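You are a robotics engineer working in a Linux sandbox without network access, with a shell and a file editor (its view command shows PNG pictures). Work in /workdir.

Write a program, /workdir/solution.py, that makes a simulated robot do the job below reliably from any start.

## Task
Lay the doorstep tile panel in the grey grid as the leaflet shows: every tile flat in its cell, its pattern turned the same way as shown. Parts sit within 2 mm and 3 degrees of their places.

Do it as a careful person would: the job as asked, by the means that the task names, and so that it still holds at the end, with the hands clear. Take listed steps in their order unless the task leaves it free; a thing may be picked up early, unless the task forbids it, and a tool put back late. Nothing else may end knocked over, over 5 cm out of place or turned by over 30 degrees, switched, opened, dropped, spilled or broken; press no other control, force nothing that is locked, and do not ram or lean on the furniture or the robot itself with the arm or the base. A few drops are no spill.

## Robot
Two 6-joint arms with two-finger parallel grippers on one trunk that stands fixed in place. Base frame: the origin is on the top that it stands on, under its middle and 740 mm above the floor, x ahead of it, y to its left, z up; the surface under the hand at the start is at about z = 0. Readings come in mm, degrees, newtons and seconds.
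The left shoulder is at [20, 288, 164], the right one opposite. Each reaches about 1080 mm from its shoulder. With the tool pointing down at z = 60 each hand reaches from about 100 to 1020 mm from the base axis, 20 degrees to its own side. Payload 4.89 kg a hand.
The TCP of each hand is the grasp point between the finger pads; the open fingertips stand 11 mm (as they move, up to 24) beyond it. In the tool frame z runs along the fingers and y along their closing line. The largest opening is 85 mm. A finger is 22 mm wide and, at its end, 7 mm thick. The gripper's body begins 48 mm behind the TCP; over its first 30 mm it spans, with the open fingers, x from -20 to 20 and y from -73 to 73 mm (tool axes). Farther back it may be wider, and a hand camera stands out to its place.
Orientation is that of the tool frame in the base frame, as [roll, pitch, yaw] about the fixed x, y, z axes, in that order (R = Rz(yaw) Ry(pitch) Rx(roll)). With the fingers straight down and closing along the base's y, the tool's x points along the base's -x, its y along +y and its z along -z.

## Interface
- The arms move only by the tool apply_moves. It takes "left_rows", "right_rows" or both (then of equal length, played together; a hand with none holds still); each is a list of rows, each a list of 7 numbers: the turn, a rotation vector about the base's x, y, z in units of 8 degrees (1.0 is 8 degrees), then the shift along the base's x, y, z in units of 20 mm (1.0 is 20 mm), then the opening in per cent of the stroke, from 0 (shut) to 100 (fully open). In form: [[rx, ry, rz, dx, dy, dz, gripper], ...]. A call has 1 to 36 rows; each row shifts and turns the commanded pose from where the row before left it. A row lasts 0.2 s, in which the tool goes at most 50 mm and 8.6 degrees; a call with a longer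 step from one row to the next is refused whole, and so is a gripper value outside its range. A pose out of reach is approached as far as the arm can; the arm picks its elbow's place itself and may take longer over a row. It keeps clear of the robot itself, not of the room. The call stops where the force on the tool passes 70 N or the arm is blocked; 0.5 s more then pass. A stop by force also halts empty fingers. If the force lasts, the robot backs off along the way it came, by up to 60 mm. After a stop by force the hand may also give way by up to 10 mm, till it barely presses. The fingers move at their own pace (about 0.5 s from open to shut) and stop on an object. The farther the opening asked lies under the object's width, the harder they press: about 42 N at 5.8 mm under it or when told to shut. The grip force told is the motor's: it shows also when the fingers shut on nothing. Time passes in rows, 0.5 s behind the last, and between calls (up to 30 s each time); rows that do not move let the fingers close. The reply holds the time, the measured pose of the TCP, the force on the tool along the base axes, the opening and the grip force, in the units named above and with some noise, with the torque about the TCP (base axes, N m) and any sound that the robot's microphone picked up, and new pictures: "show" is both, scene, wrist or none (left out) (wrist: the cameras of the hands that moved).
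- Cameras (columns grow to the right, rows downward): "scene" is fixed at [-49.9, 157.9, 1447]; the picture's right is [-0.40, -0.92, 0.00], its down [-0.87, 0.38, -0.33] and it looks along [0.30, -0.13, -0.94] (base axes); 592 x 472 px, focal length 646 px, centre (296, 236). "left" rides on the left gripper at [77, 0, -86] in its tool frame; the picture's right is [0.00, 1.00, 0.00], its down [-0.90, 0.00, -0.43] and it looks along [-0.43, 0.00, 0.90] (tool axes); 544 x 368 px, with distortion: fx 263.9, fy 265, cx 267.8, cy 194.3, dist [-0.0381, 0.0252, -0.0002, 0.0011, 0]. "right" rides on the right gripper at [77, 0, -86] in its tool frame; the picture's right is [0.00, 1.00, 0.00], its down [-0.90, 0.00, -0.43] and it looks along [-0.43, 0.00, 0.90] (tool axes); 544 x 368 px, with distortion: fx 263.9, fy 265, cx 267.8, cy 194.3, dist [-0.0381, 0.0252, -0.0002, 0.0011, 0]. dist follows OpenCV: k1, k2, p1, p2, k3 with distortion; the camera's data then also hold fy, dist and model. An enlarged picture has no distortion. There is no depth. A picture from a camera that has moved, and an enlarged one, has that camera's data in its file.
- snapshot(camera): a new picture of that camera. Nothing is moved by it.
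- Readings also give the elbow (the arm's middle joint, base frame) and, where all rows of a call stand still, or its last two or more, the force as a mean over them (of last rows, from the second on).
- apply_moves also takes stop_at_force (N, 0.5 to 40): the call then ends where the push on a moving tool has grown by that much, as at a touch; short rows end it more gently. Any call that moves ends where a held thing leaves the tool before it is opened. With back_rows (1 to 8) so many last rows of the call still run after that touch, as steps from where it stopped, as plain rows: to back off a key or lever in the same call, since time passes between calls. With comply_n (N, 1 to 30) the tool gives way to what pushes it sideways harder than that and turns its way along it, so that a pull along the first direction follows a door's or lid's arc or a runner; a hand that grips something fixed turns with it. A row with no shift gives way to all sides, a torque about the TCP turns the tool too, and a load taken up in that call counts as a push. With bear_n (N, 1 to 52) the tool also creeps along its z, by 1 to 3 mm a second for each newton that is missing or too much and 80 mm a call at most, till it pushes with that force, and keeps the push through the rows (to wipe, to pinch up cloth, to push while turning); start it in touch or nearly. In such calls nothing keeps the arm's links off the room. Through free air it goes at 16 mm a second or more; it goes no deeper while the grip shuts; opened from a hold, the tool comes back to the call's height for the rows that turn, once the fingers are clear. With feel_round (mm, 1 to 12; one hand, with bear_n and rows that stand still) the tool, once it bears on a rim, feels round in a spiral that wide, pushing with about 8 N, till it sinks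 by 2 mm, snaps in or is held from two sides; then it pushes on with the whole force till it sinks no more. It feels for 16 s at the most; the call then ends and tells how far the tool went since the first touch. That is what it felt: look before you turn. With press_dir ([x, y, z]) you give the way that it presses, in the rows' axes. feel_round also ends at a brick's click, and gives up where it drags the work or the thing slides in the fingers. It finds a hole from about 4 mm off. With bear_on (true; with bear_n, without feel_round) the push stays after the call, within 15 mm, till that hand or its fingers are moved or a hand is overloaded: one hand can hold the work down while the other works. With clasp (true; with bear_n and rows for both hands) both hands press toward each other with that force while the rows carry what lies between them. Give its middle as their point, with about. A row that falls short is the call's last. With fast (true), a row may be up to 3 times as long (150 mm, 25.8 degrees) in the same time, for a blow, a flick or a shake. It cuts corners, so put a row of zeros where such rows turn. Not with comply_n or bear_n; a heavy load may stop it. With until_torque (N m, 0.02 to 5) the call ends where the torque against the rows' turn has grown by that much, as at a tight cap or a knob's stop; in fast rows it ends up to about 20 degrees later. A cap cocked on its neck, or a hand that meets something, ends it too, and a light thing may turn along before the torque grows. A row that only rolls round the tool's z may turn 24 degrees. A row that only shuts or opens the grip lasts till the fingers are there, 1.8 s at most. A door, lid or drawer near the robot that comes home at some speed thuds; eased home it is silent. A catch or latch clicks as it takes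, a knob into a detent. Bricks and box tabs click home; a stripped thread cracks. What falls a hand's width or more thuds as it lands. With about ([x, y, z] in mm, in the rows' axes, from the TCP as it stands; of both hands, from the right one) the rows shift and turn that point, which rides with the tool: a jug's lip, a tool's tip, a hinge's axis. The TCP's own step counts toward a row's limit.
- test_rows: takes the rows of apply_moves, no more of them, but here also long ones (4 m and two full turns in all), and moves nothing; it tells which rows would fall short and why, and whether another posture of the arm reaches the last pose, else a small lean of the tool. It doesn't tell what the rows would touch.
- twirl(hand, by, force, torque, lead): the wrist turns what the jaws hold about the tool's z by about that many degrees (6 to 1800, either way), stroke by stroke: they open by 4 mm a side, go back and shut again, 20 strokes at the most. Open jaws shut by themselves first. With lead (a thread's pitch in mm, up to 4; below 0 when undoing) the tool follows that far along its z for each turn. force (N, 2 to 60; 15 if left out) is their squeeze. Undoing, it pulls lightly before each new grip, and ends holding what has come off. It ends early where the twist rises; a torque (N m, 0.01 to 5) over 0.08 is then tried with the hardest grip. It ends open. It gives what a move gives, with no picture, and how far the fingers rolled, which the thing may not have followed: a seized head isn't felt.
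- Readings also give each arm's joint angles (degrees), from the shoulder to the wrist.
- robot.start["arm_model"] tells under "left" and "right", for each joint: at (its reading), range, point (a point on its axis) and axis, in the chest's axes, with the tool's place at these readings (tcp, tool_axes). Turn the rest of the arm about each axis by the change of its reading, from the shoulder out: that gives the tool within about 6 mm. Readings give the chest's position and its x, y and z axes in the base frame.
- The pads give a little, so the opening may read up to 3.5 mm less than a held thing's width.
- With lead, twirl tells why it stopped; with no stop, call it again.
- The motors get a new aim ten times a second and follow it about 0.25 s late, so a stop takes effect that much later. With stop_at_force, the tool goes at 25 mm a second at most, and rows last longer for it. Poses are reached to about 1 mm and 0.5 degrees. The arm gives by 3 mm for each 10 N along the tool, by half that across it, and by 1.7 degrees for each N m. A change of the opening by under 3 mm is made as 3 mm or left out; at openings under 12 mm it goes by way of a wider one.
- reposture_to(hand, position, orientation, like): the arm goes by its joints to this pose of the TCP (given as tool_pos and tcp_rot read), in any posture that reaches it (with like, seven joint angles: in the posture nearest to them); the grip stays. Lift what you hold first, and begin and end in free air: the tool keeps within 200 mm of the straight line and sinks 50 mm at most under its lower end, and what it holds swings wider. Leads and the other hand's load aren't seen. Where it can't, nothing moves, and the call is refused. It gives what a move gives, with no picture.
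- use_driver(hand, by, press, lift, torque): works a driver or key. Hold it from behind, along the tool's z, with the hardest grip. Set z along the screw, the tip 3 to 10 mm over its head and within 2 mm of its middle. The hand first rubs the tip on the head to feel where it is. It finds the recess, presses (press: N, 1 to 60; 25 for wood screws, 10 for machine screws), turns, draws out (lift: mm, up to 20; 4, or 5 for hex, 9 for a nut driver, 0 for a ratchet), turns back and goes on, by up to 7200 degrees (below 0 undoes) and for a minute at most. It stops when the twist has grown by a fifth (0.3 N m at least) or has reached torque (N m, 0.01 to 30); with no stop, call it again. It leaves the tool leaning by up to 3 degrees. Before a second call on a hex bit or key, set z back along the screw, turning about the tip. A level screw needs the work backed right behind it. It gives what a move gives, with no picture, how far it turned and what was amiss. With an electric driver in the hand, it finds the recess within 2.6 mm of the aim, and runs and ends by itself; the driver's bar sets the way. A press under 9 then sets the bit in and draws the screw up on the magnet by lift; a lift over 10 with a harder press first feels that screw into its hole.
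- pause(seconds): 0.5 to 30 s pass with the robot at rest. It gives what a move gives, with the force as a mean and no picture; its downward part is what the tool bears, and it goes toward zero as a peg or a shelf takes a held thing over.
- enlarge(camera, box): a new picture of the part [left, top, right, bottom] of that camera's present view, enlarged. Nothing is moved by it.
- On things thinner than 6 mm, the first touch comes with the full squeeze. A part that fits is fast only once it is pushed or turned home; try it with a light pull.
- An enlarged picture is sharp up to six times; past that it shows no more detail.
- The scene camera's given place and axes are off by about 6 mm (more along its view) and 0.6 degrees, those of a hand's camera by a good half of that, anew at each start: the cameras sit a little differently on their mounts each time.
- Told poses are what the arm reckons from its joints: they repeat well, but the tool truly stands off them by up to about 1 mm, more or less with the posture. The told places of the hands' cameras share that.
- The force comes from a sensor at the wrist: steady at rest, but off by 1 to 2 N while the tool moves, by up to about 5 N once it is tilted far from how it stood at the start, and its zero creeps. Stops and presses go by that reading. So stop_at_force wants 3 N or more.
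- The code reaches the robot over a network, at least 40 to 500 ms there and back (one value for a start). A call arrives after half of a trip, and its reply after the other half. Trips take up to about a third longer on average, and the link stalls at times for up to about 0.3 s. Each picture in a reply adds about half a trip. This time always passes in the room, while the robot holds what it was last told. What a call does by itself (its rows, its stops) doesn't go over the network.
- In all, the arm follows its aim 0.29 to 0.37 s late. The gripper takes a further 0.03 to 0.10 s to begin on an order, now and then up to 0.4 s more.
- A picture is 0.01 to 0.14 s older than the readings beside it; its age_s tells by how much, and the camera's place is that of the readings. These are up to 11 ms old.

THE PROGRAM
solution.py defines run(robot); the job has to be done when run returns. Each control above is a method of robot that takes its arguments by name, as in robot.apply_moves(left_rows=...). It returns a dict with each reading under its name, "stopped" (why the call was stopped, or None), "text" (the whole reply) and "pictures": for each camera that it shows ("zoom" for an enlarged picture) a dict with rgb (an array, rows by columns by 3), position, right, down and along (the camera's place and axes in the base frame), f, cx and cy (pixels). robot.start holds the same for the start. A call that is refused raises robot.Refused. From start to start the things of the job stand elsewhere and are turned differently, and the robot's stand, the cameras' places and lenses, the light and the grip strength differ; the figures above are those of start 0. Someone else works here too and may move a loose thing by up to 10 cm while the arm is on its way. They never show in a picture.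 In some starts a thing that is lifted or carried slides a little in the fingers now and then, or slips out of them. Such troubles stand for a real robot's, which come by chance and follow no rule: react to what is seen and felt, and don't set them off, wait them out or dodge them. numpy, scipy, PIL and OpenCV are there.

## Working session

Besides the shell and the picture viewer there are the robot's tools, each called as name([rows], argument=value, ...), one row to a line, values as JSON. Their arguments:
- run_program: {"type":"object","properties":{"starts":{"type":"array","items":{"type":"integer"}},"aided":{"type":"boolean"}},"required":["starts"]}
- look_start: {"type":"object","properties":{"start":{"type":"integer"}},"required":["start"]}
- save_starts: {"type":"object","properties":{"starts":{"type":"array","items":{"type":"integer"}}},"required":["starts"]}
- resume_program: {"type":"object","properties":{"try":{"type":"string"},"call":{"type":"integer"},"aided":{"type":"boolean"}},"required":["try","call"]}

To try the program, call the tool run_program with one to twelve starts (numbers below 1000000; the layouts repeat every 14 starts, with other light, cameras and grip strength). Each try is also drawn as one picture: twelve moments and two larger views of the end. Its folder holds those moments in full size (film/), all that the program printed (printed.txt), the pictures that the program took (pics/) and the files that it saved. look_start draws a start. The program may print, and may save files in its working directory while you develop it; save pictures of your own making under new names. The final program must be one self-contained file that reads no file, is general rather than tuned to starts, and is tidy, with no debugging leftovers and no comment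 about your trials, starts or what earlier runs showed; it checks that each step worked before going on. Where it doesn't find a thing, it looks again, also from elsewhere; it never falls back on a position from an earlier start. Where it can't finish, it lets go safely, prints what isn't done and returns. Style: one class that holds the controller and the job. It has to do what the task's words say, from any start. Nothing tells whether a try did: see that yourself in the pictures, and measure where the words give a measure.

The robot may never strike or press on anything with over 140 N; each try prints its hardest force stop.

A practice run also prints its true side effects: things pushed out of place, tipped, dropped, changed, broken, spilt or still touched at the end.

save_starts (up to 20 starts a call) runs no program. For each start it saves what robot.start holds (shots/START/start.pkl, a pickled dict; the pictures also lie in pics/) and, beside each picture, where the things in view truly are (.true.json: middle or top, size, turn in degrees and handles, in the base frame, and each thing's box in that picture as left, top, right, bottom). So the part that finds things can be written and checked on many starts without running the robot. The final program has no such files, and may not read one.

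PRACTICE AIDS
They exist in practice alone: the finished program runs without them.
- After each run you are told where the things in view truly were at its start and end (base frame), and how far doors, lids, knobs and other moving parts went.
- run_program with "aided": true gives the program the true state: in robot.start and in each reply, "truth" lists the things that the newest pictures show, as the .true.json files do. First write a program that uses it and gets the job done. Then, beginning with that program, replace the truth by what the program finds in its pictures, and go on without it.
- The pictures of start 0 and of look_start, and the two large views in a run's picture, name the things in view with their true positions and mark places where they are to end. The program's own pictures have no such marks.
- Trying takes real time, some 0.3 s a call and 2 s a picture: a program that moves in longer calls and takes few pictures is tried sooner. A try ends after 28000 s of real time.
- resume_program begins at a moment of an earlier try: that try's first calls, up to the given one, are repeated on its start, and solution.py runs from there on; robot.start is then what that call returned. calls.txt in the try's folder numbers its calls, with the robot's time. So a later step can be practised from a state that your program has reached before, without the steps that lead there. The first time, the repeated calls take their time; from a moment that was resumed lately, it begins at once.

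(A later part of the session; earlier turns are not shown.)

```bash
cd /workdir/dev; cat c_robot.py d_see.py
```

```text
class TileLayer:
    """Drives both arms and lays the panel."""

    def __init__(self, robot):
        self.robot, self.reading = robot, robot.start
        model, chest = robot.start["arm_model"], np.array(robot.start["chest position"])
        axes = np.array(robot.start["chest axes"])
        self.base = {hand: chest + model[hand]["point"][0] @ axes for hand in SIDE}
        self.joint_range = {hand: np.delete(model[hand]["range"], 2, 0) for hand in SIDE}
        self.lens = {hand: camera_view(robot.start["pictures"][hand]) for hand in SIDE}
        self.nominal_mount = {hand: np.linalg.inv(self.tool(hand)) @ self.lens[hand].told for hand in SIDE}
        self.mount_error = {hand: np.eye(4) for hand in SIDE}
        self.opening = {hand: STROKE for hand in SIDE}
        self.held = {hand: None for hand in SIDE}
        self.wood, self.grid, self.leaflet = {}, {}, None
        self.loose, self.laid = [], set()
        self.random = np.random.default_rng(0)

    # ---------------------------------------------------------- arm model
    def tool(self, hand):
        roll, pitch, yaw = self.reading[hand + "_tcp_rot"]
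        return pose(*self.reading[hand + "_tool_pos"], yaw, pitch, roll)

    def width(self, hand):
        return min(self.reading[hand + "_grip_width"], STROKE)

    def posture(self, hand, poses, opening=STROKE):
        """Joint angles and wrapping balls of an arm (elbow up) for each tool pose."""
        side, base = SIDE[hand], self.base[hand]
        poses = np.asarray(poses).reshape(-1, 4, 4)
        up = np.array([0.0, 0.0, 1.0])
        along = poses[:, :3, 2]
        centre = poses[:, :3, 3] - WRIST_TO_TCP * along - base
        radius = np.hypot(centre[:, 0], centre[:, 1])
        swing = np.arctan2(centre[:, 1], centre[:, 0]) + side * np.arcsin(
            np.minimum(WRIST_OFFSET / radius, 1))
        ahead = np.stack([np.cos(swing), np.sin(swing), 0 * swing], -1)
        inward = -side * np.cross(up, ahead)
        link = -side * np.cross(along, inward)
        link /= np.linalg.norm(link, axis=-1, keepdims=True)
        wrist = centre - WRIST_LINK * link
        out, high = (wrist * ahead).sum(-1), wrist[:, 2]
        bend = (out ** 2 + high ** 2 - UPPER_ARM ** 2 - FOREARM ** 2) / (2 * UPPER_ARM * FOREARM)
        elbow = np.arccos(np.clip(bend, -1, 1))
        shoulder = np.arctan2(out, high) - np.arctan2(
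            FOREARM * np.sin(elbow), UPPER_ARM + FOREARM * np.cos(elbow))
        joints = np.degrees(np.stack([
            -side * swing, shoulder, elbow,
            shoulder + elbow + np.arctan2(link[:, 2], (link * ahead).sum(-1)),
            np.arccos(np.clip((along * inward).sum(-1), -1, 1)),
            -side * np.arctan2((link * poses[:, :3, 1]).sum(-1), -(link * poses[:, :3, 0]).sum(-1)),
        ], -1))
        low, top = self.joint_range[hand].T
        valid = ((joints > low + 3) & (joints < top - 3)).all(-1)
        valid &= (radius > WRIST_OFFSET + 15) & (joints[:, 2] > 14) & (abs(joints[:, 4] - 90) < 70)

        def chain(start, end, count, size):
            points = np.stack([start + t * (end - start) for t in np.linspace(0, 1, count)], 1)
            return np.concatenate([base + points, np.full((len(poses), count, 1), size)], -1)

        knee = UPPER_ARM * (np.sin(shoulder)[:, None] * ahead + np.cos(shoulder)[:, None] * up)
        wrist_root = wrist - (WRIST_OFFSET - FOREARM_OFFSET) * inward
        arm = SimpleNamespace(
            joints=joints, valid=valid,
            shoulder=chain(40 * inward, 158 * inward, 4, 61),
            upper=chain(UPPER_ARM_OFFSET * inward, UPPER_ARM_OFFSET * inward + knee, 11, 52),
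            elbow=chain(knee + 20 * inward, knee + 147 * inward, 4, 58),
            forearm=chain(knee + FOREARM_OFFSET * inward, wrist_root - 20 * inward, 10, 43),
            wrist=np.concatenate([chain(wrist_root, wrist - 35 * inward, 3, 42),
                                  chain(wrist - 10 * link, wrist + 62 * link, 3, 42)], 1),
            hand=carried(poses, hand_balls(opening)))
        arm.links = np.concatenate([arm.shoulder, arm.upper, arm.elbow, arm.forearm, arm.wrist], 1)
        return arm

    def pedestal(self, hand):
        x, y, _ = self.base[hand]
        rings = [(5, 76), (50, 68), (100, 62), (140, 62), (180, 61)]
        return np.array([(x, y, z, radius) for z, radius in rings])

    def arm_balls(self, hand, tool):
        arm = self.posture(hand, tool)
        return np.concatenate([self.pedestal(hand), arm.links[0], arm.hand[0]])

    def boxes(self):
        """The post's bar, and the leaflet with its stand (or wherever they might be)."""
        bar = pose(*POST_BAR_CENTRE), POST_BAR_HALF
        if self.leaflet is None:
            return [bar, (pose(600, 0, 140), (200, 500, 140))]
        middle = self.leaflet @ pose(LEAFLET_LENGTH / 2, 0, -85)
        return [bar, (middle, (LEAFLET_LENGTH / 2 + 3, LEAFLET_WIDTH / 2, 85))]

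    def clearance(self, hand, poses, opening, other_tool=None):
        """For each pose, the room to spare beyond the safety margins (below 0: unsafe)."""
        arm = self.posture(hand, poses, opening)
        end = np.concatenate([arm.wrist, arm.hand], 1)
        moving = np.concatenate([arm.links, arm.hand], 1)
        other = OTHER[hand]
        other_arm = self.arm_balls(other, self.tool(other) if other_tool is None else other_tool)
        gaps = [ball_gaps(end, self.pedestal(hand)) - 42, ball_gaps(end, arm.shoulder) - 26,
                ball_gaps(end, arm.upper) - 42, ball_gaps(arm.hand, arm.forearm) - 24,
                ball_gaps(moving, other_arm) - 42, (end[..., 2] - end[..., 3])[:, 10:].min(1) - 14]
        if self.held[hand] is not None:
            load = carried(np.asarray(poses).reshape(-1, 4, 4), self.held[hand].balls)
            gaps.append(ball_gaps(load, self.pedestal(hand)))
            moving = np.concatenate([moving, load], 1)
        gaps += [ball_gaps(moving, POST_BALLS) - 8, ball_gaps(arm.links, POST_BALLS) - 30]
        gaps += [box_gaps(moving, box, half) - 8 for box, half in self.boxes()]
        if self.leaflet is not None:
            gaps.append(self.leaflet[0, 3] + 210 - (moving[..., 0] + moving[..., 3]).max(1))
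        return np.where(arm.valid, np.min(gaps, 0), -np.inf)

    # ------------------------------------------------------------- motion
    def rows(self, hand, poses):
        grip, rows = 100 * self.opening[hand] / STROKE, []
        for last, target in zip([self.tool(hand), *poses], poses):
            shift = target[:3, 3] - last[:3, 3]
            rows.append([*turn_between(last, target) / ROW_TURN, *shift / ROW_SHIFT, grip])
        return np.array(rows).tolist()

    def play(self, hand, poses, rest=2, **options):
        """Runs through the poses and rests for some rows; tells whether nothing stopped it."""
        rows = self.rows(hand, [*poses] + [poses[-1]] * rest)
        for first in range(0, len(rows), MAX_ROWS):
            options[hand + "_rows"] = rows[first:first + MAX_ROWS]
            self.reading = self.robot.apply_moves(**options)
            if self.reading["stopped"]:
                return False
        return True

    def slide(self, hand, goal, step=25.0, **options):
        return self.play(hand, straight(self.tool(hand), goal, step), **options)

    def set_opening(self, hand, opening):
        self.opening[hand] = float(np.clip(opening, 0, STROKE))
        self.play(hand, [self.tool(hand)])

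    def unwound(self, hand, tool):
        """The tool's coordinates, with the yaw counted as the wrist is wound."""
        values = coordinates(tool @ FINGERS_DOWN)
        joints = self.posture(hand, tool).joints[0]
        wound = SIDE[hand] * (joints[5] - joints[0])
        values[3] = wound + wrap(values[3] - wound)
        return values

    def detours(self, hand, start, goal):
        """Ways from start to goal as lists of coordinates, the plainest first."""
        side = SIDE[hand]
        hubs = [(330, 120), (330, 330), (220, 150), (400, 500)]
        for lift in (0, 60, 150, HIGH):
            height = min(max(start[2], goal[2]) + lift, max(start[2], goal[2], HIGH))
            ends = [np.r_[stop[:2], height, stop[3:]] for stop in (start, goal)]
            for chosen in [[]] + [[hub] for hub in hubs] + list(itertools.permutations(hubs, 2)):
                yaws = np.linspace(start[3], goal[3], len(chosen) + 2)[1:]
                vias = [np.array([x, side * y, height, yaw, 0, 0]) for (x, y), yaw in zip(chosen, yaws)]
                yield [start, *vias, goal]
                yield [start, ends[0], *vias, ends[1], goal]
        spread = np.array([120, 120, 0, 50, 15, 0])
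        for _ in range(300):
            vias = [end + spread * self.random.normal(size=6) for end in (start, goal)]
            for via in vias:
                via[2] += self.random.uniform(0, 200)
            yield [start, *vias, goal]

    def route(self, hand, goal):
        """Poses that lead safely to the goal, or None."""
        opening = max(self.opening[hand], self.width(hand))
        allowed = min(0, self.clearance(hand, self.tool(hand), opening)[0] - 1)
        if self.clearance(hand, goal, opening)[0] < allowed:
            return None
        step, refusals = 45 if self.held[hand] is None else 30, 0
        for stops in self.detours(hand, self.unwound(hand, self.tool(hand)), self.unwound(hand, goal)):
            path = []
            for start, end in zip(stops, stops[1:]):
                change = end - start
                count = max(np.linalg.norm(change[:3]) / step, np.linalg.norm(change[3:]) / ROW_TURN)
                path += list(np.linspace(start, end, int(np.ceil(count)) + 1)[1:])
            poses = np.array([tool_pose(*values) for values in path] or [goal])
            winding = np.diff(self.posture(hand, [self.tool(hand), *poses]).joints[:, 5])
            if abs(winding).max() < 90 and self.clearance(hand, poses, opening).min() >= allowed:
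                if self.in_reach(hand, poses):
                    return poses
                refusals += 1
                if refusals == 4:
                    break
        return None

    def in_reach(self, hand, poses):
        """Whether the robot's own guard lets the tool through these poses."""
        poses = poses[::-1][::len(poses) // MAX_ROWS + 1][::-1]
        try:
            reply = self.robot.test_rows(**{hand + "_rows": self.rows(hand, poses)})
        except self.robot.Refused:
            return False
        return "fall short" not in reply["text"]

    def go(self, hand, goal):
        """Moves along a safe route; tells whether the tool arrived."""
        poses = self.route(hand, goal)
        if poses is None:
            return False
        self.play(hand, poses)
        return close(self.tool(hand), goal, 4, 2)

    def parking(self, hand):
        side = SIDE[hand]
        return tool_pose(*self.base[hand][:2] + (380, side * 190), HIGH, side * 45)

    def parked(self, hand):
        return close(self.tool(hand), self.parking(hand), 10, 5)

    def park(self, hand):
        return self.parked(hand) or self.go(hand, self.parking(hand))

    def rise(self, hand):
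        tool = self.tool(hand)
        self.slide(hand, raised(tool, max(HIGH - tool[2, 3], 0)))

    # ------------------------------------------------------------ cameras
    def furnish(self, view, hand, tool):
        """Tells a view where its camera stands and what may be in its way."""
        width, other = self.width(hand), OTHER[hand]
        arm = self.posture(hand, tool, width)
        view.hand, view.tool, view.camera = hand, tool, view.told @ self.mount_error[hand]
        view.blockers = np.concatenate([arm.links[0], arm.hand[0, 4:11], self.pedestal(hand), POST_BALLS,
                                        self.arm_balls(other, self.tool(other))])
        fingers = [(tool @ pose(0, side * (width / 2 + 7), finger_reach(width) - 25), (12.5, 8, 26))
                   for side in (1, -1)]
        boxes = fingers + self.boxes()[:2 if self.leaflet is not None else 1]
        view.solids = [(box, box_faces(half)) for box, half in boxes]
        return view

    def look(self, hand, box=None):
        if box is None:
            reply = self.robot.snapshot(camera=hand)
        else:
            reply = self.robot.enlarge(camera=hand, box=[float(side) for side in box])
        return self.furnish(camera_view(*reply["pictures"].values()), hand, self.tool(hand))

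    def aimed(self, hand, target, reach, yaw, lean):
        """The tool pose that shows the target above the fingers, from that far."""
        tool = tool_pose(0, 0, 0, yaw, lean)
        tool[:3, 3] = target - place(tool @ self.nominal_mount[hand], (0, -0.12 * reach, reach))
        return tool

    def look_closely(self, hand, kind, frame, margin):
        """An enlarged picture of the place where a tile should be."""
        view = self.imagined(hand, self.tool(hand))
        corners = np.r_[SHAPES[kind].corners, SHAPES[kind].corners - (0, 0, THICKNESS)]
        pixels = project(view.camera, view, place(frame, corners))
        size = np.array(view.image.shape[1::-1])
        border = margin * view.focal[0] / distance(view.camera, frame)
        half = ((np.ptp(pixels, axis=0) / 2 + border) / size).max() * size
        if half[0] > 0.4 * size[0]:
            return self.look(hand)
        middle = np.clip((pixels.min(0) + pixels.max(0)) / 2, half, size - half)
        return self.look(hand, [*np.floor(middle - half).clip(0), *np.floor(middle + half)])

    def imagined(self, hand, tool):
        """The view that the camera would have with the tool at that pose."""
        view = SimpleNamespace(**{**vars(self.lens[hand]), "told": tool @ self.nominal_mount[hand]})
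        return self.furnish(view, hand, tool)

    def peer(self, hand, target, reach, radius, chance=0.0):
        """Moves the camera to where it sees most around the target; tells whether it could."""
        spots = np.r_[disc(*target[:2], radius)[::2], disc(*target[:2], radius / 2)[::2]]
        spots = np.c_[spots, np.full(len(spots), target[2])]
        here, options = self.unwound(hand, self.tool(hand)), []
        self.park(OTHER[hand])
        for yaw, lean in itertools.product(range(0, 360, 30), (-10, 5, 20)):
            tool = self.aimed(hand, np.asarray(target, float), reach, yaw, lean)
            if self.clearance(hand, tool, self.opening[hand])[0] > 0:
                share = visible(self.imagined(hand, tool), spots).mean()
                effort = abs(self.unwound(hand, tool)[3] - here[3]) / 4000 + abs(lean - 15) / 1000
                options.append((share - effort + chance * self.random.random(), tool))
        options.sort(key=lambda option: -option[0])
        return any(self.go(hand, tool) for _, tool in options[:6])

    # ------------------------------------------------------------ finding
    def evidence(self, view):
        if view.hand not in self.wood:
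            table = level_points(WORK_AREA, 0, 10)
            self.wood[view.hand] = np.median(sample(view, tints(view.image), table)[visible(view, table)], 0)
        return colour_evidence(view.image, self.wood[view.hand])

    def scan(self, view, kinds, height, area=WORK_AREA, pixel=2.0):
        """Sightings, the best first, of these kinds of things with tops about at that height."""
        points = level_points(area, height, pixel)
        eye = view.camera[:3, 3]
        seen = np.linalg.norm(points[..., :2] - eye[:2], axis=-1) < 1.5 * (eye[2] - height)
        seen[seen] = visible(view, points[seen])
        if not seen.any():
            return []
        maps = {colour: sample(view, image, points) * seen for colour, image in self.evidence(view).items()}
        if self.grid:
            on_grid = self.off_grid(points) < 6
            maps["black"] = np.where(on_grid, maps["dark"], maps["black"])
            maps["ground"] = np.where(on_grid, seen, maps["ground"])
        sightings = [SimpleNamespace(kind=kind, pose=pose(*points[row, column], yaw), score=score)
                     for kind in kinds for score, row, column, yaw in best_matches(kind, maps, pixel)]
        return sorted(sightings, key=lambda sighting: -sighting.score)

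    def off_grid(self, points):
        """How far points lie outside the grid and its lugs."""
        points = place(np.linalg.inv(self.any_grid()), points)
        return -np.maximum(signed_depth(GRID.faces, points), signed_depth(GRID_LUGS, points))

    def refine(self, views, kind, guess, spread=ON_TABLE):
        """Fits a tile's edges from a sighting; a triangle's dark walls can make it look turned."""
        starts = [guess]
        if kind == "triangle":
            back = guess[:3, 3] - views[0].camera[:3, 3]
            back = pose(*back[:2] / back[2] * -4)
            turns = [pose(0, -4.3) @ pose(yaw=yaw) @ pose(0, 4.3) for yaw in (0, 135, -135)]
            starts = [shift @ guess @ turn for shift in (np.eye(4), back) for turn in turns]
        fits = [fit_shape(views, SHAPES[kind], start, spread, (4, 2.5, 1.5, 1), feet=True) for start in starts]
        return max(fits, key=lambda fit: fit.support)

    def any_grid(self):
        return next(iter(self.grid.values()))

    def find_leaflet(self, view):
        """Locates the leaflet's lower edge by its white margin against the wood around it."""
        across, up = LEAFLET_WIDTH / 2 - 4, np.linspace(10, 200, 12)
        margin = np.r_[[(4, y, 0) for y in np.linspace(-across, across, 24)],
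                       [(x, side * across, 0) for x in up for side in (1, -1)]]
        outward = np.r_[[(-1, 0, 0)] * 24, [(0, side, 0) for _ in up for side in (1, -1)]]
        lean = pose(pitch=LEAFLET_LEAN - 90)
        marks = place(lean, [margin, margin + 12 * outward])
        white = cv2.GaussianBlur(self.evidence(view)["white"], (0, 0), 1)

        def search(xs, ys, yaws):
            shifts, found = np.array(list(itertools.product(xs, ys, [0]))), []
            for yaw in yaws:
                inside, outside = shifts[:, None] + place(pose(yaw=yaw), marks)[:, None]
                score = (sample(view, white, inside) - sample(view, white, outside, 1.0)).clip(0).mean(1)
                found.append((score.max(), *shifts[score.argmax(), :2], yaw))
            return max(found)

        _, x, y, yaw = search(np.arange(380, 720, 5), np.arange(-300, 300, 7), np.arange(-16, 17, 2))
        score, x, y, yaw = search(x + np.arange(-8, 9), y + np.arange(-12, 13), yaw + np.arange(-2, 2.1, 0.5))
        if score > 0.6:
            self.leaflet = pose(x, y, 0, yaw) @ lean
        return score > 0.6

    def remember(self, sightings):
        """Adds sightings to the loose tiles; of two at one place the better one stays."""
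        seats = [SimpleNamespace(kind=PANEL[index][0], pose=self.any_grid() @ PANEL[index][1])
                 for index in self.laid]
        kept = []
        for tile in sorted(self.loose + sightings, key=lambda tile: -tile.score):
            if not any(overlap(tile, other) for other in kept + seats):
                kept.append(tile)
        self.loose = kept

    def survey(self, hand, spot, chance=0.0):
        """Looks for tiles around a spot on the table."""
        if self.peer(hand, (*spot, 0), 450, 200, chance):
            self.remember(self.scan(self.look(hand), TILES, THICKNESS))

    def calibrate(self, hand):
        """Measures the grid, and how the camera sits on the hand, from several sides."""
        views, hints, grid = [], [], self.any_grid()
        for yaw, lean in ((0, 0), (90, 10), (0, 30), (-90, 10), (45, -10), (-45, -10), (135, 20)):
            tool = self.aimed(hand, grid[:3, 3], 240, SIDE[hand] * yaw, lean)
            if len(views) < 4 and self.go(hand, tool):
                view = self.look(hand)
                for sighting in self.scan(view, ["grid"], RIB_TOP - 3, around(grid, 200), 3.0)[:1]:
                    views.append(view)
                    hints.append(raised(nearest_turn(sighting.pose, grid, 180), 3))
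        if len(views) < 3:
            return False
        rough = fit_shape(views, GRID, grid, (20, 20, 2, 3, 0.1, 0.1), (4, 4, 2.5, 1.5),
                          mount_spread=MOUNT_SPREAD, hints=hints)
        crest = self.feel_frame(hand, rough.pose) if rough.support > 0.6 else None
        if crest is None:
            return False
        fine = fit_shape(views, GRID, raised(rough.pose, crest - rough.pose[2, 3]),
                         (2, 2, 0.01, 1, 0.05, 0.05), (2, 1.2, 1), mount_spread=MOUNT_SPREAD)
        self.grid[hand] = fine.pose
        self.mount_error[hand] = self.mount_error[hand] @ rough.mount @ fine.mount
        return fine.support > 0.6

    def feel_frame(self, hand, grid):
        """The height of the grid's frame, felt with the fingertips on one of its long bars."""
        for side, yaw in itertools.product((1, -1), (90, -90)):
            touch = grid @ tool_pose(0, side * 83, finger_reach(STROKE), yaw)
            if self.clearance(hand, touch, STROKE)[0] > 0 and self.go(hand, raised(touch, 25)):
                height = self.touch_down(hand, touch)
                self.slide(hand, raised(self.tool(hand), 40))
                if height is not None and abs(height - grid[2, 3]) < 4:
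                    return height
        return None
```

```bash
cd /workdir/dev; cat e_job.py tail.py lib.py build.sh
```

```text
    # ----------------------------------------------------------- handling
    def touch_down(self, hand, goal, beyond=4.0):
        """Lowers the tool, at the end slowly, till it touches; gives the fingertips' height."""
        slow = raised(goal, 4)
        poses = [*straight(self.tool(hand), slow, 5), *straight(slow, raised(goal, -beyond), 1)]
        if self.play(hand, poses, stop_at_force=4):
            return None
        return fingertip_height(self.tool(hand), self.width(hand))

    def settle(self, hand, goal, good):
        """The arm lands a little differently each time: bobs up and down till it lands well."""
        for attempt in range(25):
            tool = self.tool(hand)
            turned_well, placed_well = good(tool, 1 + attempt / 12)
            if turned_well and placed_well:
                return
            aim, lifted = tool.copy(), raised(tool, 2)
            aim[:3, 3] += 0.7 * (goal - tool)[:3, 3]
            if not turned_well:
                aim[:3, :3] = goal[:3, :3]
                lifted = lifted @ pose(yaw=0.7 * (-1) ** attempt, pitch=0.5)
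            self.play(hand, [lifted, *straight(raised(aim, 2), aim, 0.7)])

    def grasp_pose(self, tile, grip, lean):
        """The tool pose whose open fingertips straddle a tile down to its underside."""
        opening = SHAPES[tile.kind].width + FINGER_ROOM
        tool = tool_pose(0, 0, 0, grip, lean) @ pose(np.sign(lean) * 6, 0, 5 - finger_reach(opening))
        return tile.pose @ raised(tool, -THICKNESS - fingertip_height(tool, opening))

    def finger_room(self, tile, tool, opening):
        """How far the fingertips stay from the grid and from the other loose tiles."""
        tip = finger_reach(opening)
        points = place(tool, list(itertools.product(
            (-11, 0, 11), np.outer((1, -1), opening / 2 + np.array([0, 9])).ravel(), tip - np.arange(0, 30, 6))))
        points = points[points[:, 2] < THICKNESS + 2]
        gaps = [-depth_in(other, points).max() for other in self.loose if other is not tile]
        return min([self.off_grid(points).min(), *gaps]) if len(points) else np.inf

    def seat_poses(self, hand, kind, cell, in_hand):
        """The safe tool poses that put a tile, held in that way, into a cell."""
        tools = [seat @ np.linalg.inv(in_hand) for seat in same_looks(self.grid[hand] @ cell, SHAPES[kind].period)]
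        room = self.clearance(hand, tools, SHAPES[kind].width + FINGER_ROOM, self.parking(OTHER[hand]))
        return [tool for tool, spare in zip(tools, room) if spare > 0]

    def can_grasp(self, hand, tile, tool):
        opening = SHAPES[tile.kind].width + FINGER_ROOM
        stops = [tool, raised(tool, 25), tool @ pose(z=-LOOK_BACK)]
        return (self.clearance(hand, stops, opening, self.parking(OTHER[hand])).min() > 0
                and self.finger_room(tile, tool, opening) > 1.5)

    def plan_grasps(self, tile, cell):
        """The ways to grasp a tile, the easiest first; only upright ones serve to lay it."""
        plans = []
        for hand, grip, lean in itertools.product(self.grid, SHAPES[tile.kind].grips, LEANS):
            tool = self.grasp_pose(tile, grip, lean)
            if not self.can_grasp(hand, tile, tool):
                continue
            stops = [self.tool(hand), tool]
            if lean == 0:
                stops += self.seat_poses(hand, tile.kind, cell, np.linalg.inv(tool) @ tile.pose)[:1]
                if len(stops) < 3:
                    continue
            ways = np.abs(np.diff([self.unwound(hand, stop) for stop in stops], axis=0)).sum(0)
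            effort = ways[:2].sum() + 2 * ways[3] + 400 * LEANS.index(lean) + 2000 * (lean != 0)
            effort += 0 if self.parked(OTHER[hand]) else 500
            plans.append(SimpleNamespace(hand=hand, grip=grip, lean=lean, tool=tool, effort=effort))
        return sorted(plans, key=lambda plan: plan.effort)

    def examine(self, hand, tile):
        """Measures a tile anew, or drops it from the list and notes what else is in view."""
        self.loose = [other for other in self.loose if other is not tile]
        view = self.look_closely(hand, tile.kind, tile.pose, 25)
        area = around(tile.pose, SHAPES[tile.kind].radius + 45)
        for sighting in self.scan(view, [tile.kind], tile.pose[2, 3], area, 1.5)[:2]:
            fit = self.refine([view], tile.kind, sighting.pose)
            if fit.support > 0.65 and fit.shown > 0.6:
                tile.pose, tile.score = nearest_turn(fit.pose, tile.pose, SHAPES[tile.kind].period), 1.0
                self.loose = [other for other in self.loose if not overlap(tile, other)] + [tile]
                return True
        self.remember(self.scan(self.look(hand), [tile.kind], THICKNESS))
        return False

    def holding(self, hand):
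        return abs(self.width(hand) - SHAPES[self.held[hand].kind].width + 1) < 3.5

    def let_go(self, hand):
        """Opens the fingers and draws them back."""
        self.set_opening(hand, SHAPES[self.held[hand].kind].width + 8)
        self.held[hand] = None
        tool = raised(self.tool(hand), 20)
        self.play(hand, [*straight(self.tool(hand), tool, 7), *straight(tool, tool @ pose(z=20 - LOOK_BACK), 25)])

    def pick(self, tile, plan):
        """Takes a tile from the table; tells whether it is in the hand."""
        hand, shape = plan.hand, SHAPES[tile.kind]
        self.opening[hand] = shape.width + FINGER_ROOM
        if not self.go(hand, plan.tool @ pose(z=-LOOK_BACK)) or not self.examine(hand, tile):
            return False
        tool = self.grasp_pose(tile, plan.grip, plan.lean)
        if not close(tool, plan.tool, 20, 20) or not self.can_grasp(hand, tile, tool):
            return False
        self.slide(hand, raised(tool, 20), rest=0)
        table = self.touch_down(hand, tool)
        if table is None or abs(table - tile.pose[2, 3] + THICKNESS) > 4:
            self.slide(hand, raised(self.tool(hand), 30))
            return False
        depth = DEEP_GRIP if plan.lean else SHALLOW_GRIP
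        tool = raised(tool, table + THICKNESS - depth - fingertip_height(tool, shape.width))
        self.slide(hand, tool)
        self.settle(hand, tool, lambda now, slack: (True, abs(now[2, 3] - tool[2, 3]) < 0.3 * slack))
        self.set_opening(hand, shape.width - SQUEEZE)
        in_hand = np.linalg.inv(self.tool(hand)) @ raised(tile.pose, table + THICKNESS - tile.pose[2, 3])
        spine = np.outer(np.linspace(-1, 1, 7), ((shape.length - shape.width) / 2, 0, 0))
        balls = np.c_[place(in_hand, spine), np.full(len(spine), 0.7 * shape.width)]
        self.held[hand] = SimpleNamespace(kind=tile.kind, in_hand=in_hand, balls=balls)
        if self.holding(hand):
            self.slide(hand, raised(self.tool(hand), CARRY_HEIGHT), 7)
        if not self.holding(hand):
            self.let_go(hand)
            return False
        self.loose = [other for other in self.loose if other is not tile]
        return True

    def measure_held(self, hand):
        """Measures how the tile sits in the fingers; tells whether it could."""
        held = self.held[hand]
        expected = self.tool(hand) @ held.in_hand
        view = self.look_closely(hand, held.kind, expected, 8)
        fit = fit_shape([view], SHAPES[held.kind], expected, IN_HAND, (3, 2, 1.2, 0.7), feet=True)
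        held.in_hand = np.linalg.inv(view.tool) @ fit.pose
        return fit.support > 0.65

    def insert(self, hand, cell):
        """Lowers the held tile into the mouth of its cell; tells whether it went in."""
        held = self.held[hand]
        here = self.unwound(hand, self.tool(hand))[3]
        tools = sorted(self.seat_poses(hand, held.kind, cell, held.in_hand),
                       key=lambda tool: abs(self.unwound(hand, tool)[3] - here))
        over = CARRY_HEIGHT - RIB_TOP + RIB_HEIGHT
        if not any(self.holding(hand) and self.go(hand, raised(tool, over)) for tool in tools):
            return False
        seat = nearest_turn(self.grid[hand] @ cell, self.tool(hand) @ held.in_hand, SHAPES[held.kind].period)
        if not self.holding(hand) or not self.measure_held(hand):
            return False
        tool = seat @ np.linalg.inv(held.in_hand)
        mouth = raised(tool, RIB_HEIGHT + 2.5)
        self.slide(hand, raised(tool, over - 5), rest=0)
        if not self.slide(hand, mouth, 2, stop_at_force=4):
            return False

        def good(now, slack):
            shifts = corner_shifts(held.kind, now @ held.in_hand, seat)
            mean = shifts.mean(0)
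            return (np.abs(shifts - mean).max() < 0.22 * slack, np.hypot(*mean[:2]) < 0.3 * slack)

        self.settle(hand, mouth, good)
        self.slide(hand, raised(self.tool(hand), tool[2, 3] - 1 - self.tool(hand)[2, 3]), 0.5, stop_at_force=4)
        return self.holding(hand) and self.tool(hand)[2, 3] - tool[2, 3] < RIB_HEIGHT - 0.4

    def inspect(self, hand, kind, cell):
        """The fit of the tile at a cell, with how far it lies off its seat."""
        seat = self.grid[hand] @ cell
        view = self.look_closely(hand, kind, seat, 12)
        fit = fit_shape([view], SHAPES[kind], seat, ANYHOW, (3, 2, 1.2, 0.7))
        shifts = corner_shifts(kind, fit.pose, seat)
        fit.aside, fit.above = np.hypot(*shifts[:, :2].T).max(), np.abs(shifts[:, 2]).max()
        return fit

    def stage(self, hand):
        """Sets the held tile down where an upright hand can take it."""
        held = self.held[hand]
        shape, now = SHAPES[held.kind], self.tool(hand) @ held.in_hand
        level = pose(yaw=coordinates(now)[3], z=THICKNESS)
        spots = level_points([(130, -500), (470, 500)], 0, 20).reshape(-1, 3)
        options = [(np.linalg.norm(spot - now[:3, 3]) + abs(turn), pose(*spot, turn) @ level)
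                   for spot in spots[self.off_grid(spots) > 40] for turn in (0, 45, -45, 90, -90)]
        for _, frame in sorted(options, key=lambda option: option[0]):
            tile = SimpleNamespace(kind=held.kind, pose=frame, score=1.0)
            rim, tool = place(frame, shape.points), frame @ np.linalg.inv(held.in_hand)
            if min([self.off_grid(rim).min()] + [-depth_in(other, rim).max() for other in self.loose]) < 25:
                continue
            upright = [self.grasp_pose(tile, grip, 0) for grip in shape.grips]
            if (self.clearance(hand, upright, STROKE) > 5).sum() < 1 or not self.can_grasp(hand, tile, tool):
                continue
            if self.go(hand, raised(tool, CARRY_HEIGHT)):
                self.touch_down(hand, tool)
                self.loose.append(tile)
                self.let_go(hand)
                return True
            if not self.holding(hand):
                break
        self.let_go(hand)
        return False

    # ------------------------------------------------------------ the job
    def prepare(self):
        """Finds leaflet, grid and tiles, and calibrates both cameras."""
        for hand in SIDE:
            self.rise(hand)
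        for hand in SIDE:
            self.park(hand)
        for hand, y, lean in (("left", 0, -5), ("right", -80, 5), ("left", 80, 5)):
            self.park(OTHER[hand])
            if self.go(hand, self.aimed(hand, np.array([540.0, y, 40]), 480, 0, lean)):
                if self.find_leaflet(self.look(hand)):
                    break
        for hand, side in SIDE.items():
            self.peer(hand, (SURVEY_SPOTS[0][0], side * SURVEY_SPOTS[0][1], 0), 450, 200)
            view = self.look(hand)
            if not self.grid:
                self.grid[hand] = raised(self.scan(view, ["grid"], RIB_TOP - 3, pixel=4.0)[0].pose, 3)
            self.calibrate(hand)
            view.camera = view.told @ self.mount_error[hand]
            self.remember(self.scan(view, TILES, THICKNESS))
            for x, y in SURVEY_SPOTS[1:]:
                self.survey(hand, (x, side * y))

    def lay(self, index):
        kind, cell = PANEL[index]
        for attempt in range(4):
            tiles = [tile for tile in self.loose if tile.kind == kind]
            needed = sum(other == kind for number, (other, _) in enumerate(PANEL) if number not in self.laid)
            tiles = sorted(tiles, key=lambda tile: -tile.score)[:needed]
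            options = [(plan, tile) for tile in tiles for plan in self.plan_grasps(tile, cell)[:1]]
            if not options:
                return False
            plan, tile = min(options, key=lambda option: option[0].effort)
            self.park(OTHER[plan.hand])
            if not self.pick(tile, plan):
                continue
            if plan.lean:
                self.stage(plan.hand)
                continue
            self.insert(plan.hand, cell)
            self.let_go(plan.hand)
            self.inspect(plan.hand, kind, cell)
            self.laid.add(index)
            return True
        return False

    def run(self):
        self.prepare()
        for index in range(len(PANEL)):
            self.lay(index)
        for hand in SIDE:
            self.park(hand)


def run(robot):
    TileLayer(robot).run()

# ======================= development tail =======================
import pickle as _pk, time as _tm, traceback as _tb
np.set_printoptions(precision=2,suppress=True,linewidth=200)
_LOG=open('log.txt','w');_FITS=[];_T=[None];_depth=[0];_N=[0]
def _say(*a):
    print('%4d %6.1f'%(_N[0],_T[0].reading['time_s']),' '*_depth[0],*a,file=_LOG,flush=True)
def _fmt(x):
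    if isinstance(x,np.ndarray) and x.shape==(4,4):
        return str(coordinates(x@FINGERS_DOWN if x[2,2]<0 else x))
    if isinstance(x,SimpleNamespace):
        if hasattr(x,'image'): return 'view'
        return '{'+' '.join(f'{k}={_fmt(v)}' for k,v in vars(x).items() if k not in('balls','mount'))+'}'
    if isinstance(x,(float,np.floating)): return '%.2f'%x
    if isinstance(x,(list,tuple)): return '['+', '.join(_fmt(v) for v in x[:4])+']'
    if callable(x): return ''
    return str(x)
def _wrap(name):
    f=getattr(TileLayer,name,None)
    if f is None: return
    def g(self,*a,**k):
        _say(name,*[_fmt(x) for x in a]);_depth[0]+=1;t=_tm.time()
        try: r=f(self,*a,**k)
        finally: _depth[0]-=1
        h=[x for x in a if isinstance(x,str) and x in SIDE] or [x.hand for x in a if hasattr(x,'hand')]
        _say('=',name,_fmt(r),*([_fmt(self.tool(h[0])),'w',self.width(h[0]),self.reading[h[0]+'_force']] if h else []),'(%.0fs)'%(_tm.time()-t))
        return r
    setattr(TileLayer,name,g)
for _n in 'prepare calibrate find_leaflet feel_frame survey lay pick examine touch_down settle measure_held insert inspect stage drag let_go search check_panel nudge locate'.split(): _wrap(_n)
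_go=TileLayer.go
def _go2(self,hand,goal):
    r=_go(self,hand,goal)
    if not r:_say('GO FAILED',hand,_fmt(goal),_fmt(self.tool(hand)),self.reading['stopped'],self.clearance(hand,goal,self.opening[hand]))
    return r
TileLayer.go=_go2
_fit=fit_shape
def fit_shape(views,shape,start,spread,*a,**k):
    r=_fit(views,shape,start,spread,*a,**k);kind=[n for n in SHAPES if SHAPES[n] is shape][0]
    _say('fit',kind,'#%d'%len(_FITS),'sup %.2f shown %.2f'%(r.support,r.shown),_fmt(r.pose),'d',coordinates(np.linalg.inv(start)@r.pose))
    _FITS.append(([v.n for v in views],kind,start,r.pose,r.support,[v.camera for v in views]));return r
_VIEWS=[];_look=TileLayer.look
def _look2(self,hand,box=None):
    v=_look(self,hand,box);v.n=len(_VIEWS);_VIEWS.append(SimpleNamespace(**{**vars(v),'image':v.image.astype(np.uint8),'truth':self.robot.last.get('truth')}));_say('look v%d'%v.n);return v
TileLayer.look=_look2
class _W:
    def __init__(s,r): s.r=r;s.start=r.start;s.Refused=r.Refused;s.last={}
    def __getattr__(s,n):
        def g(**k):
            r=getattr(s.r,n)(**k);_N[0]+=1;s.last=r
            if n=='test_rows' and 'fall short' in r['text']:_say('TEST',r['text'][:200])
            if n=='apply_moves' and r['stopped'] and ('stop_at_force' not in k or 'touch' not in r['stopped']):_say('STOP',r['stopped'][:200])
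            return r
        return g
def run(robot):
    t=TileLayer(_W(robot));_T[0]=t
    try: _main(t)
    except Exception: _say(_tb.format_exc());raise
    finally:
        _pk.dump((_VIEWS,_FITS,{k:v for k,v in vars(t).items() if k!='robot'}),open('out.pkl','wb'))
def _main(t): t.run()
import pickle,numpy as np,cv2,sys,glob,time,json,importlib.util
np.set_printoptions(precision=2,suppress=True,linewidth=170)
src=''.join(open(f'/workdir/dev/{n}').read() for n in sorted(__import__('os').listdir('/workdir/dev')) if n[1]=='_' and n.endswith('.py'))
exec(compile(src,'main','exec'))
open('/tmp/main.py','w').write(src)
def survey(s):
    V,T,st=pickle.load(open(glob.glob(f'/workdir/runs/008_start{s}/out.pkl')[0],'rb'))
    for v in V: v.image=v.image.astype(np.float32)
    things={}
    for tr in T+[st['truth']]:
        for x in (tr['things'] if isinstance(tr,dict) else tr or []): things[x['name'],tuple(x['centre'])]=x
    class R: start=st
    t=TileLayer(R);T=list(things.values())
    L=[x for x in T if x['name']=='leaflet'][0]
    t.leaflet=pose(*L['centre'][:2],0,L['yaw']+90)@pose(-90,0,0,0,-60)
    for v in V:
        o=OTHER[v.hand];c=coordinates(t.parking(o));t.reading[o+'_tool_pos']=c[:3];t.reading[o+'_tcp_rot']=c[:2:-1]
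        t.furnish(v,v.hand,v.tool)
    return t,V,T
def mosaic(ims,cols,name='/tmp/a.png'):
    h=max(i.shape[0] for i in ims);w=max(i.shape[1] for i in ims)
    out=np.zeros((h*((len(ims)+cols-1)//cols),w*cols,3),np.uint8)
    for k,i in enumerate(ims):
        i=np.nan_to_num(i).clip(0,255)
        if i.ndim==2:i=np.dstack([i]*3)
        out[k//cols*h:k//cols*h+i.shape[0],k%cols*w:k%cols*w+i.shape[1]]=i
    cv2.imwrite(name,out[...,::-1])
NAMES={'flower tile':'flower','black triangle tile':'triangle','red oblong tile':'red oblong','green oblong tile':'green oblong','blue fan tile':'fan','sawtooth border tile':'sawtooth'}
def true_pose(x):
    k=NAMES[x['name']];F=pose(*x['centre'][:2],x['centre'][2]+6,x['yaw'])
    if k=='triangle':F=F@pose(9,9,0,-45)
    if k=='sawtooth':F=F@pose(yaw=-90)
    return k,F
def draw(v,kind,F,size=300,feet=True,reach=1):
    sh=SHAPES[kind];c=project(v.camera,v,F[:3,3]);r=np.abs(project(v.camera,v,place(F,np.r_[sh.corners,sh.corners-(0,0,12)]))-c).max()*1.15
    k=size/2/r;M=np.array([[k,0,size/2-k*c[0]],[0,k,size/2-k*c[1]]])
    im=cv2.warpAffine(v.image,M,(size,size),flags=cv2.INTER_CUBIC).clip(0,255).astype(np.uint8)
    e=find_edges(v,sh,F,reach,feet)
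    if e:
        for p,q,f in zip(project(v.camera,v,place(F,e.marks)),e.pixels,e.found):
            p=tuple((16*(M@[*p,1])).astype(int).tolist());q=tuple((16*(M@[*q,1])).astype(int).tolist())
            cv2.circle(im,p,20,(0,255,0) if f else (255,0,0),-1,cv2.LINE_AA,4)
            if f: cv2.line(im,p,q,(255,0,255),1,cv2.LINE_AA,4)
    return im
def label(im,s): cv2.putText(im,s,(3,12),0,.42,(255,255,0));return im
cd /workdir/dev; cat a_head.py b_vision.py c_robot.py d_see.py e_job.py > /tmp/main.py
if [ "$1" = final ]; then cp /tmp/main.py ../solution.py; else cat /tmp/main.py tail.py $1 > ../solution.py; fi
python3 -m py_compile ../solution.py; rm -rf ../__pycache__
```

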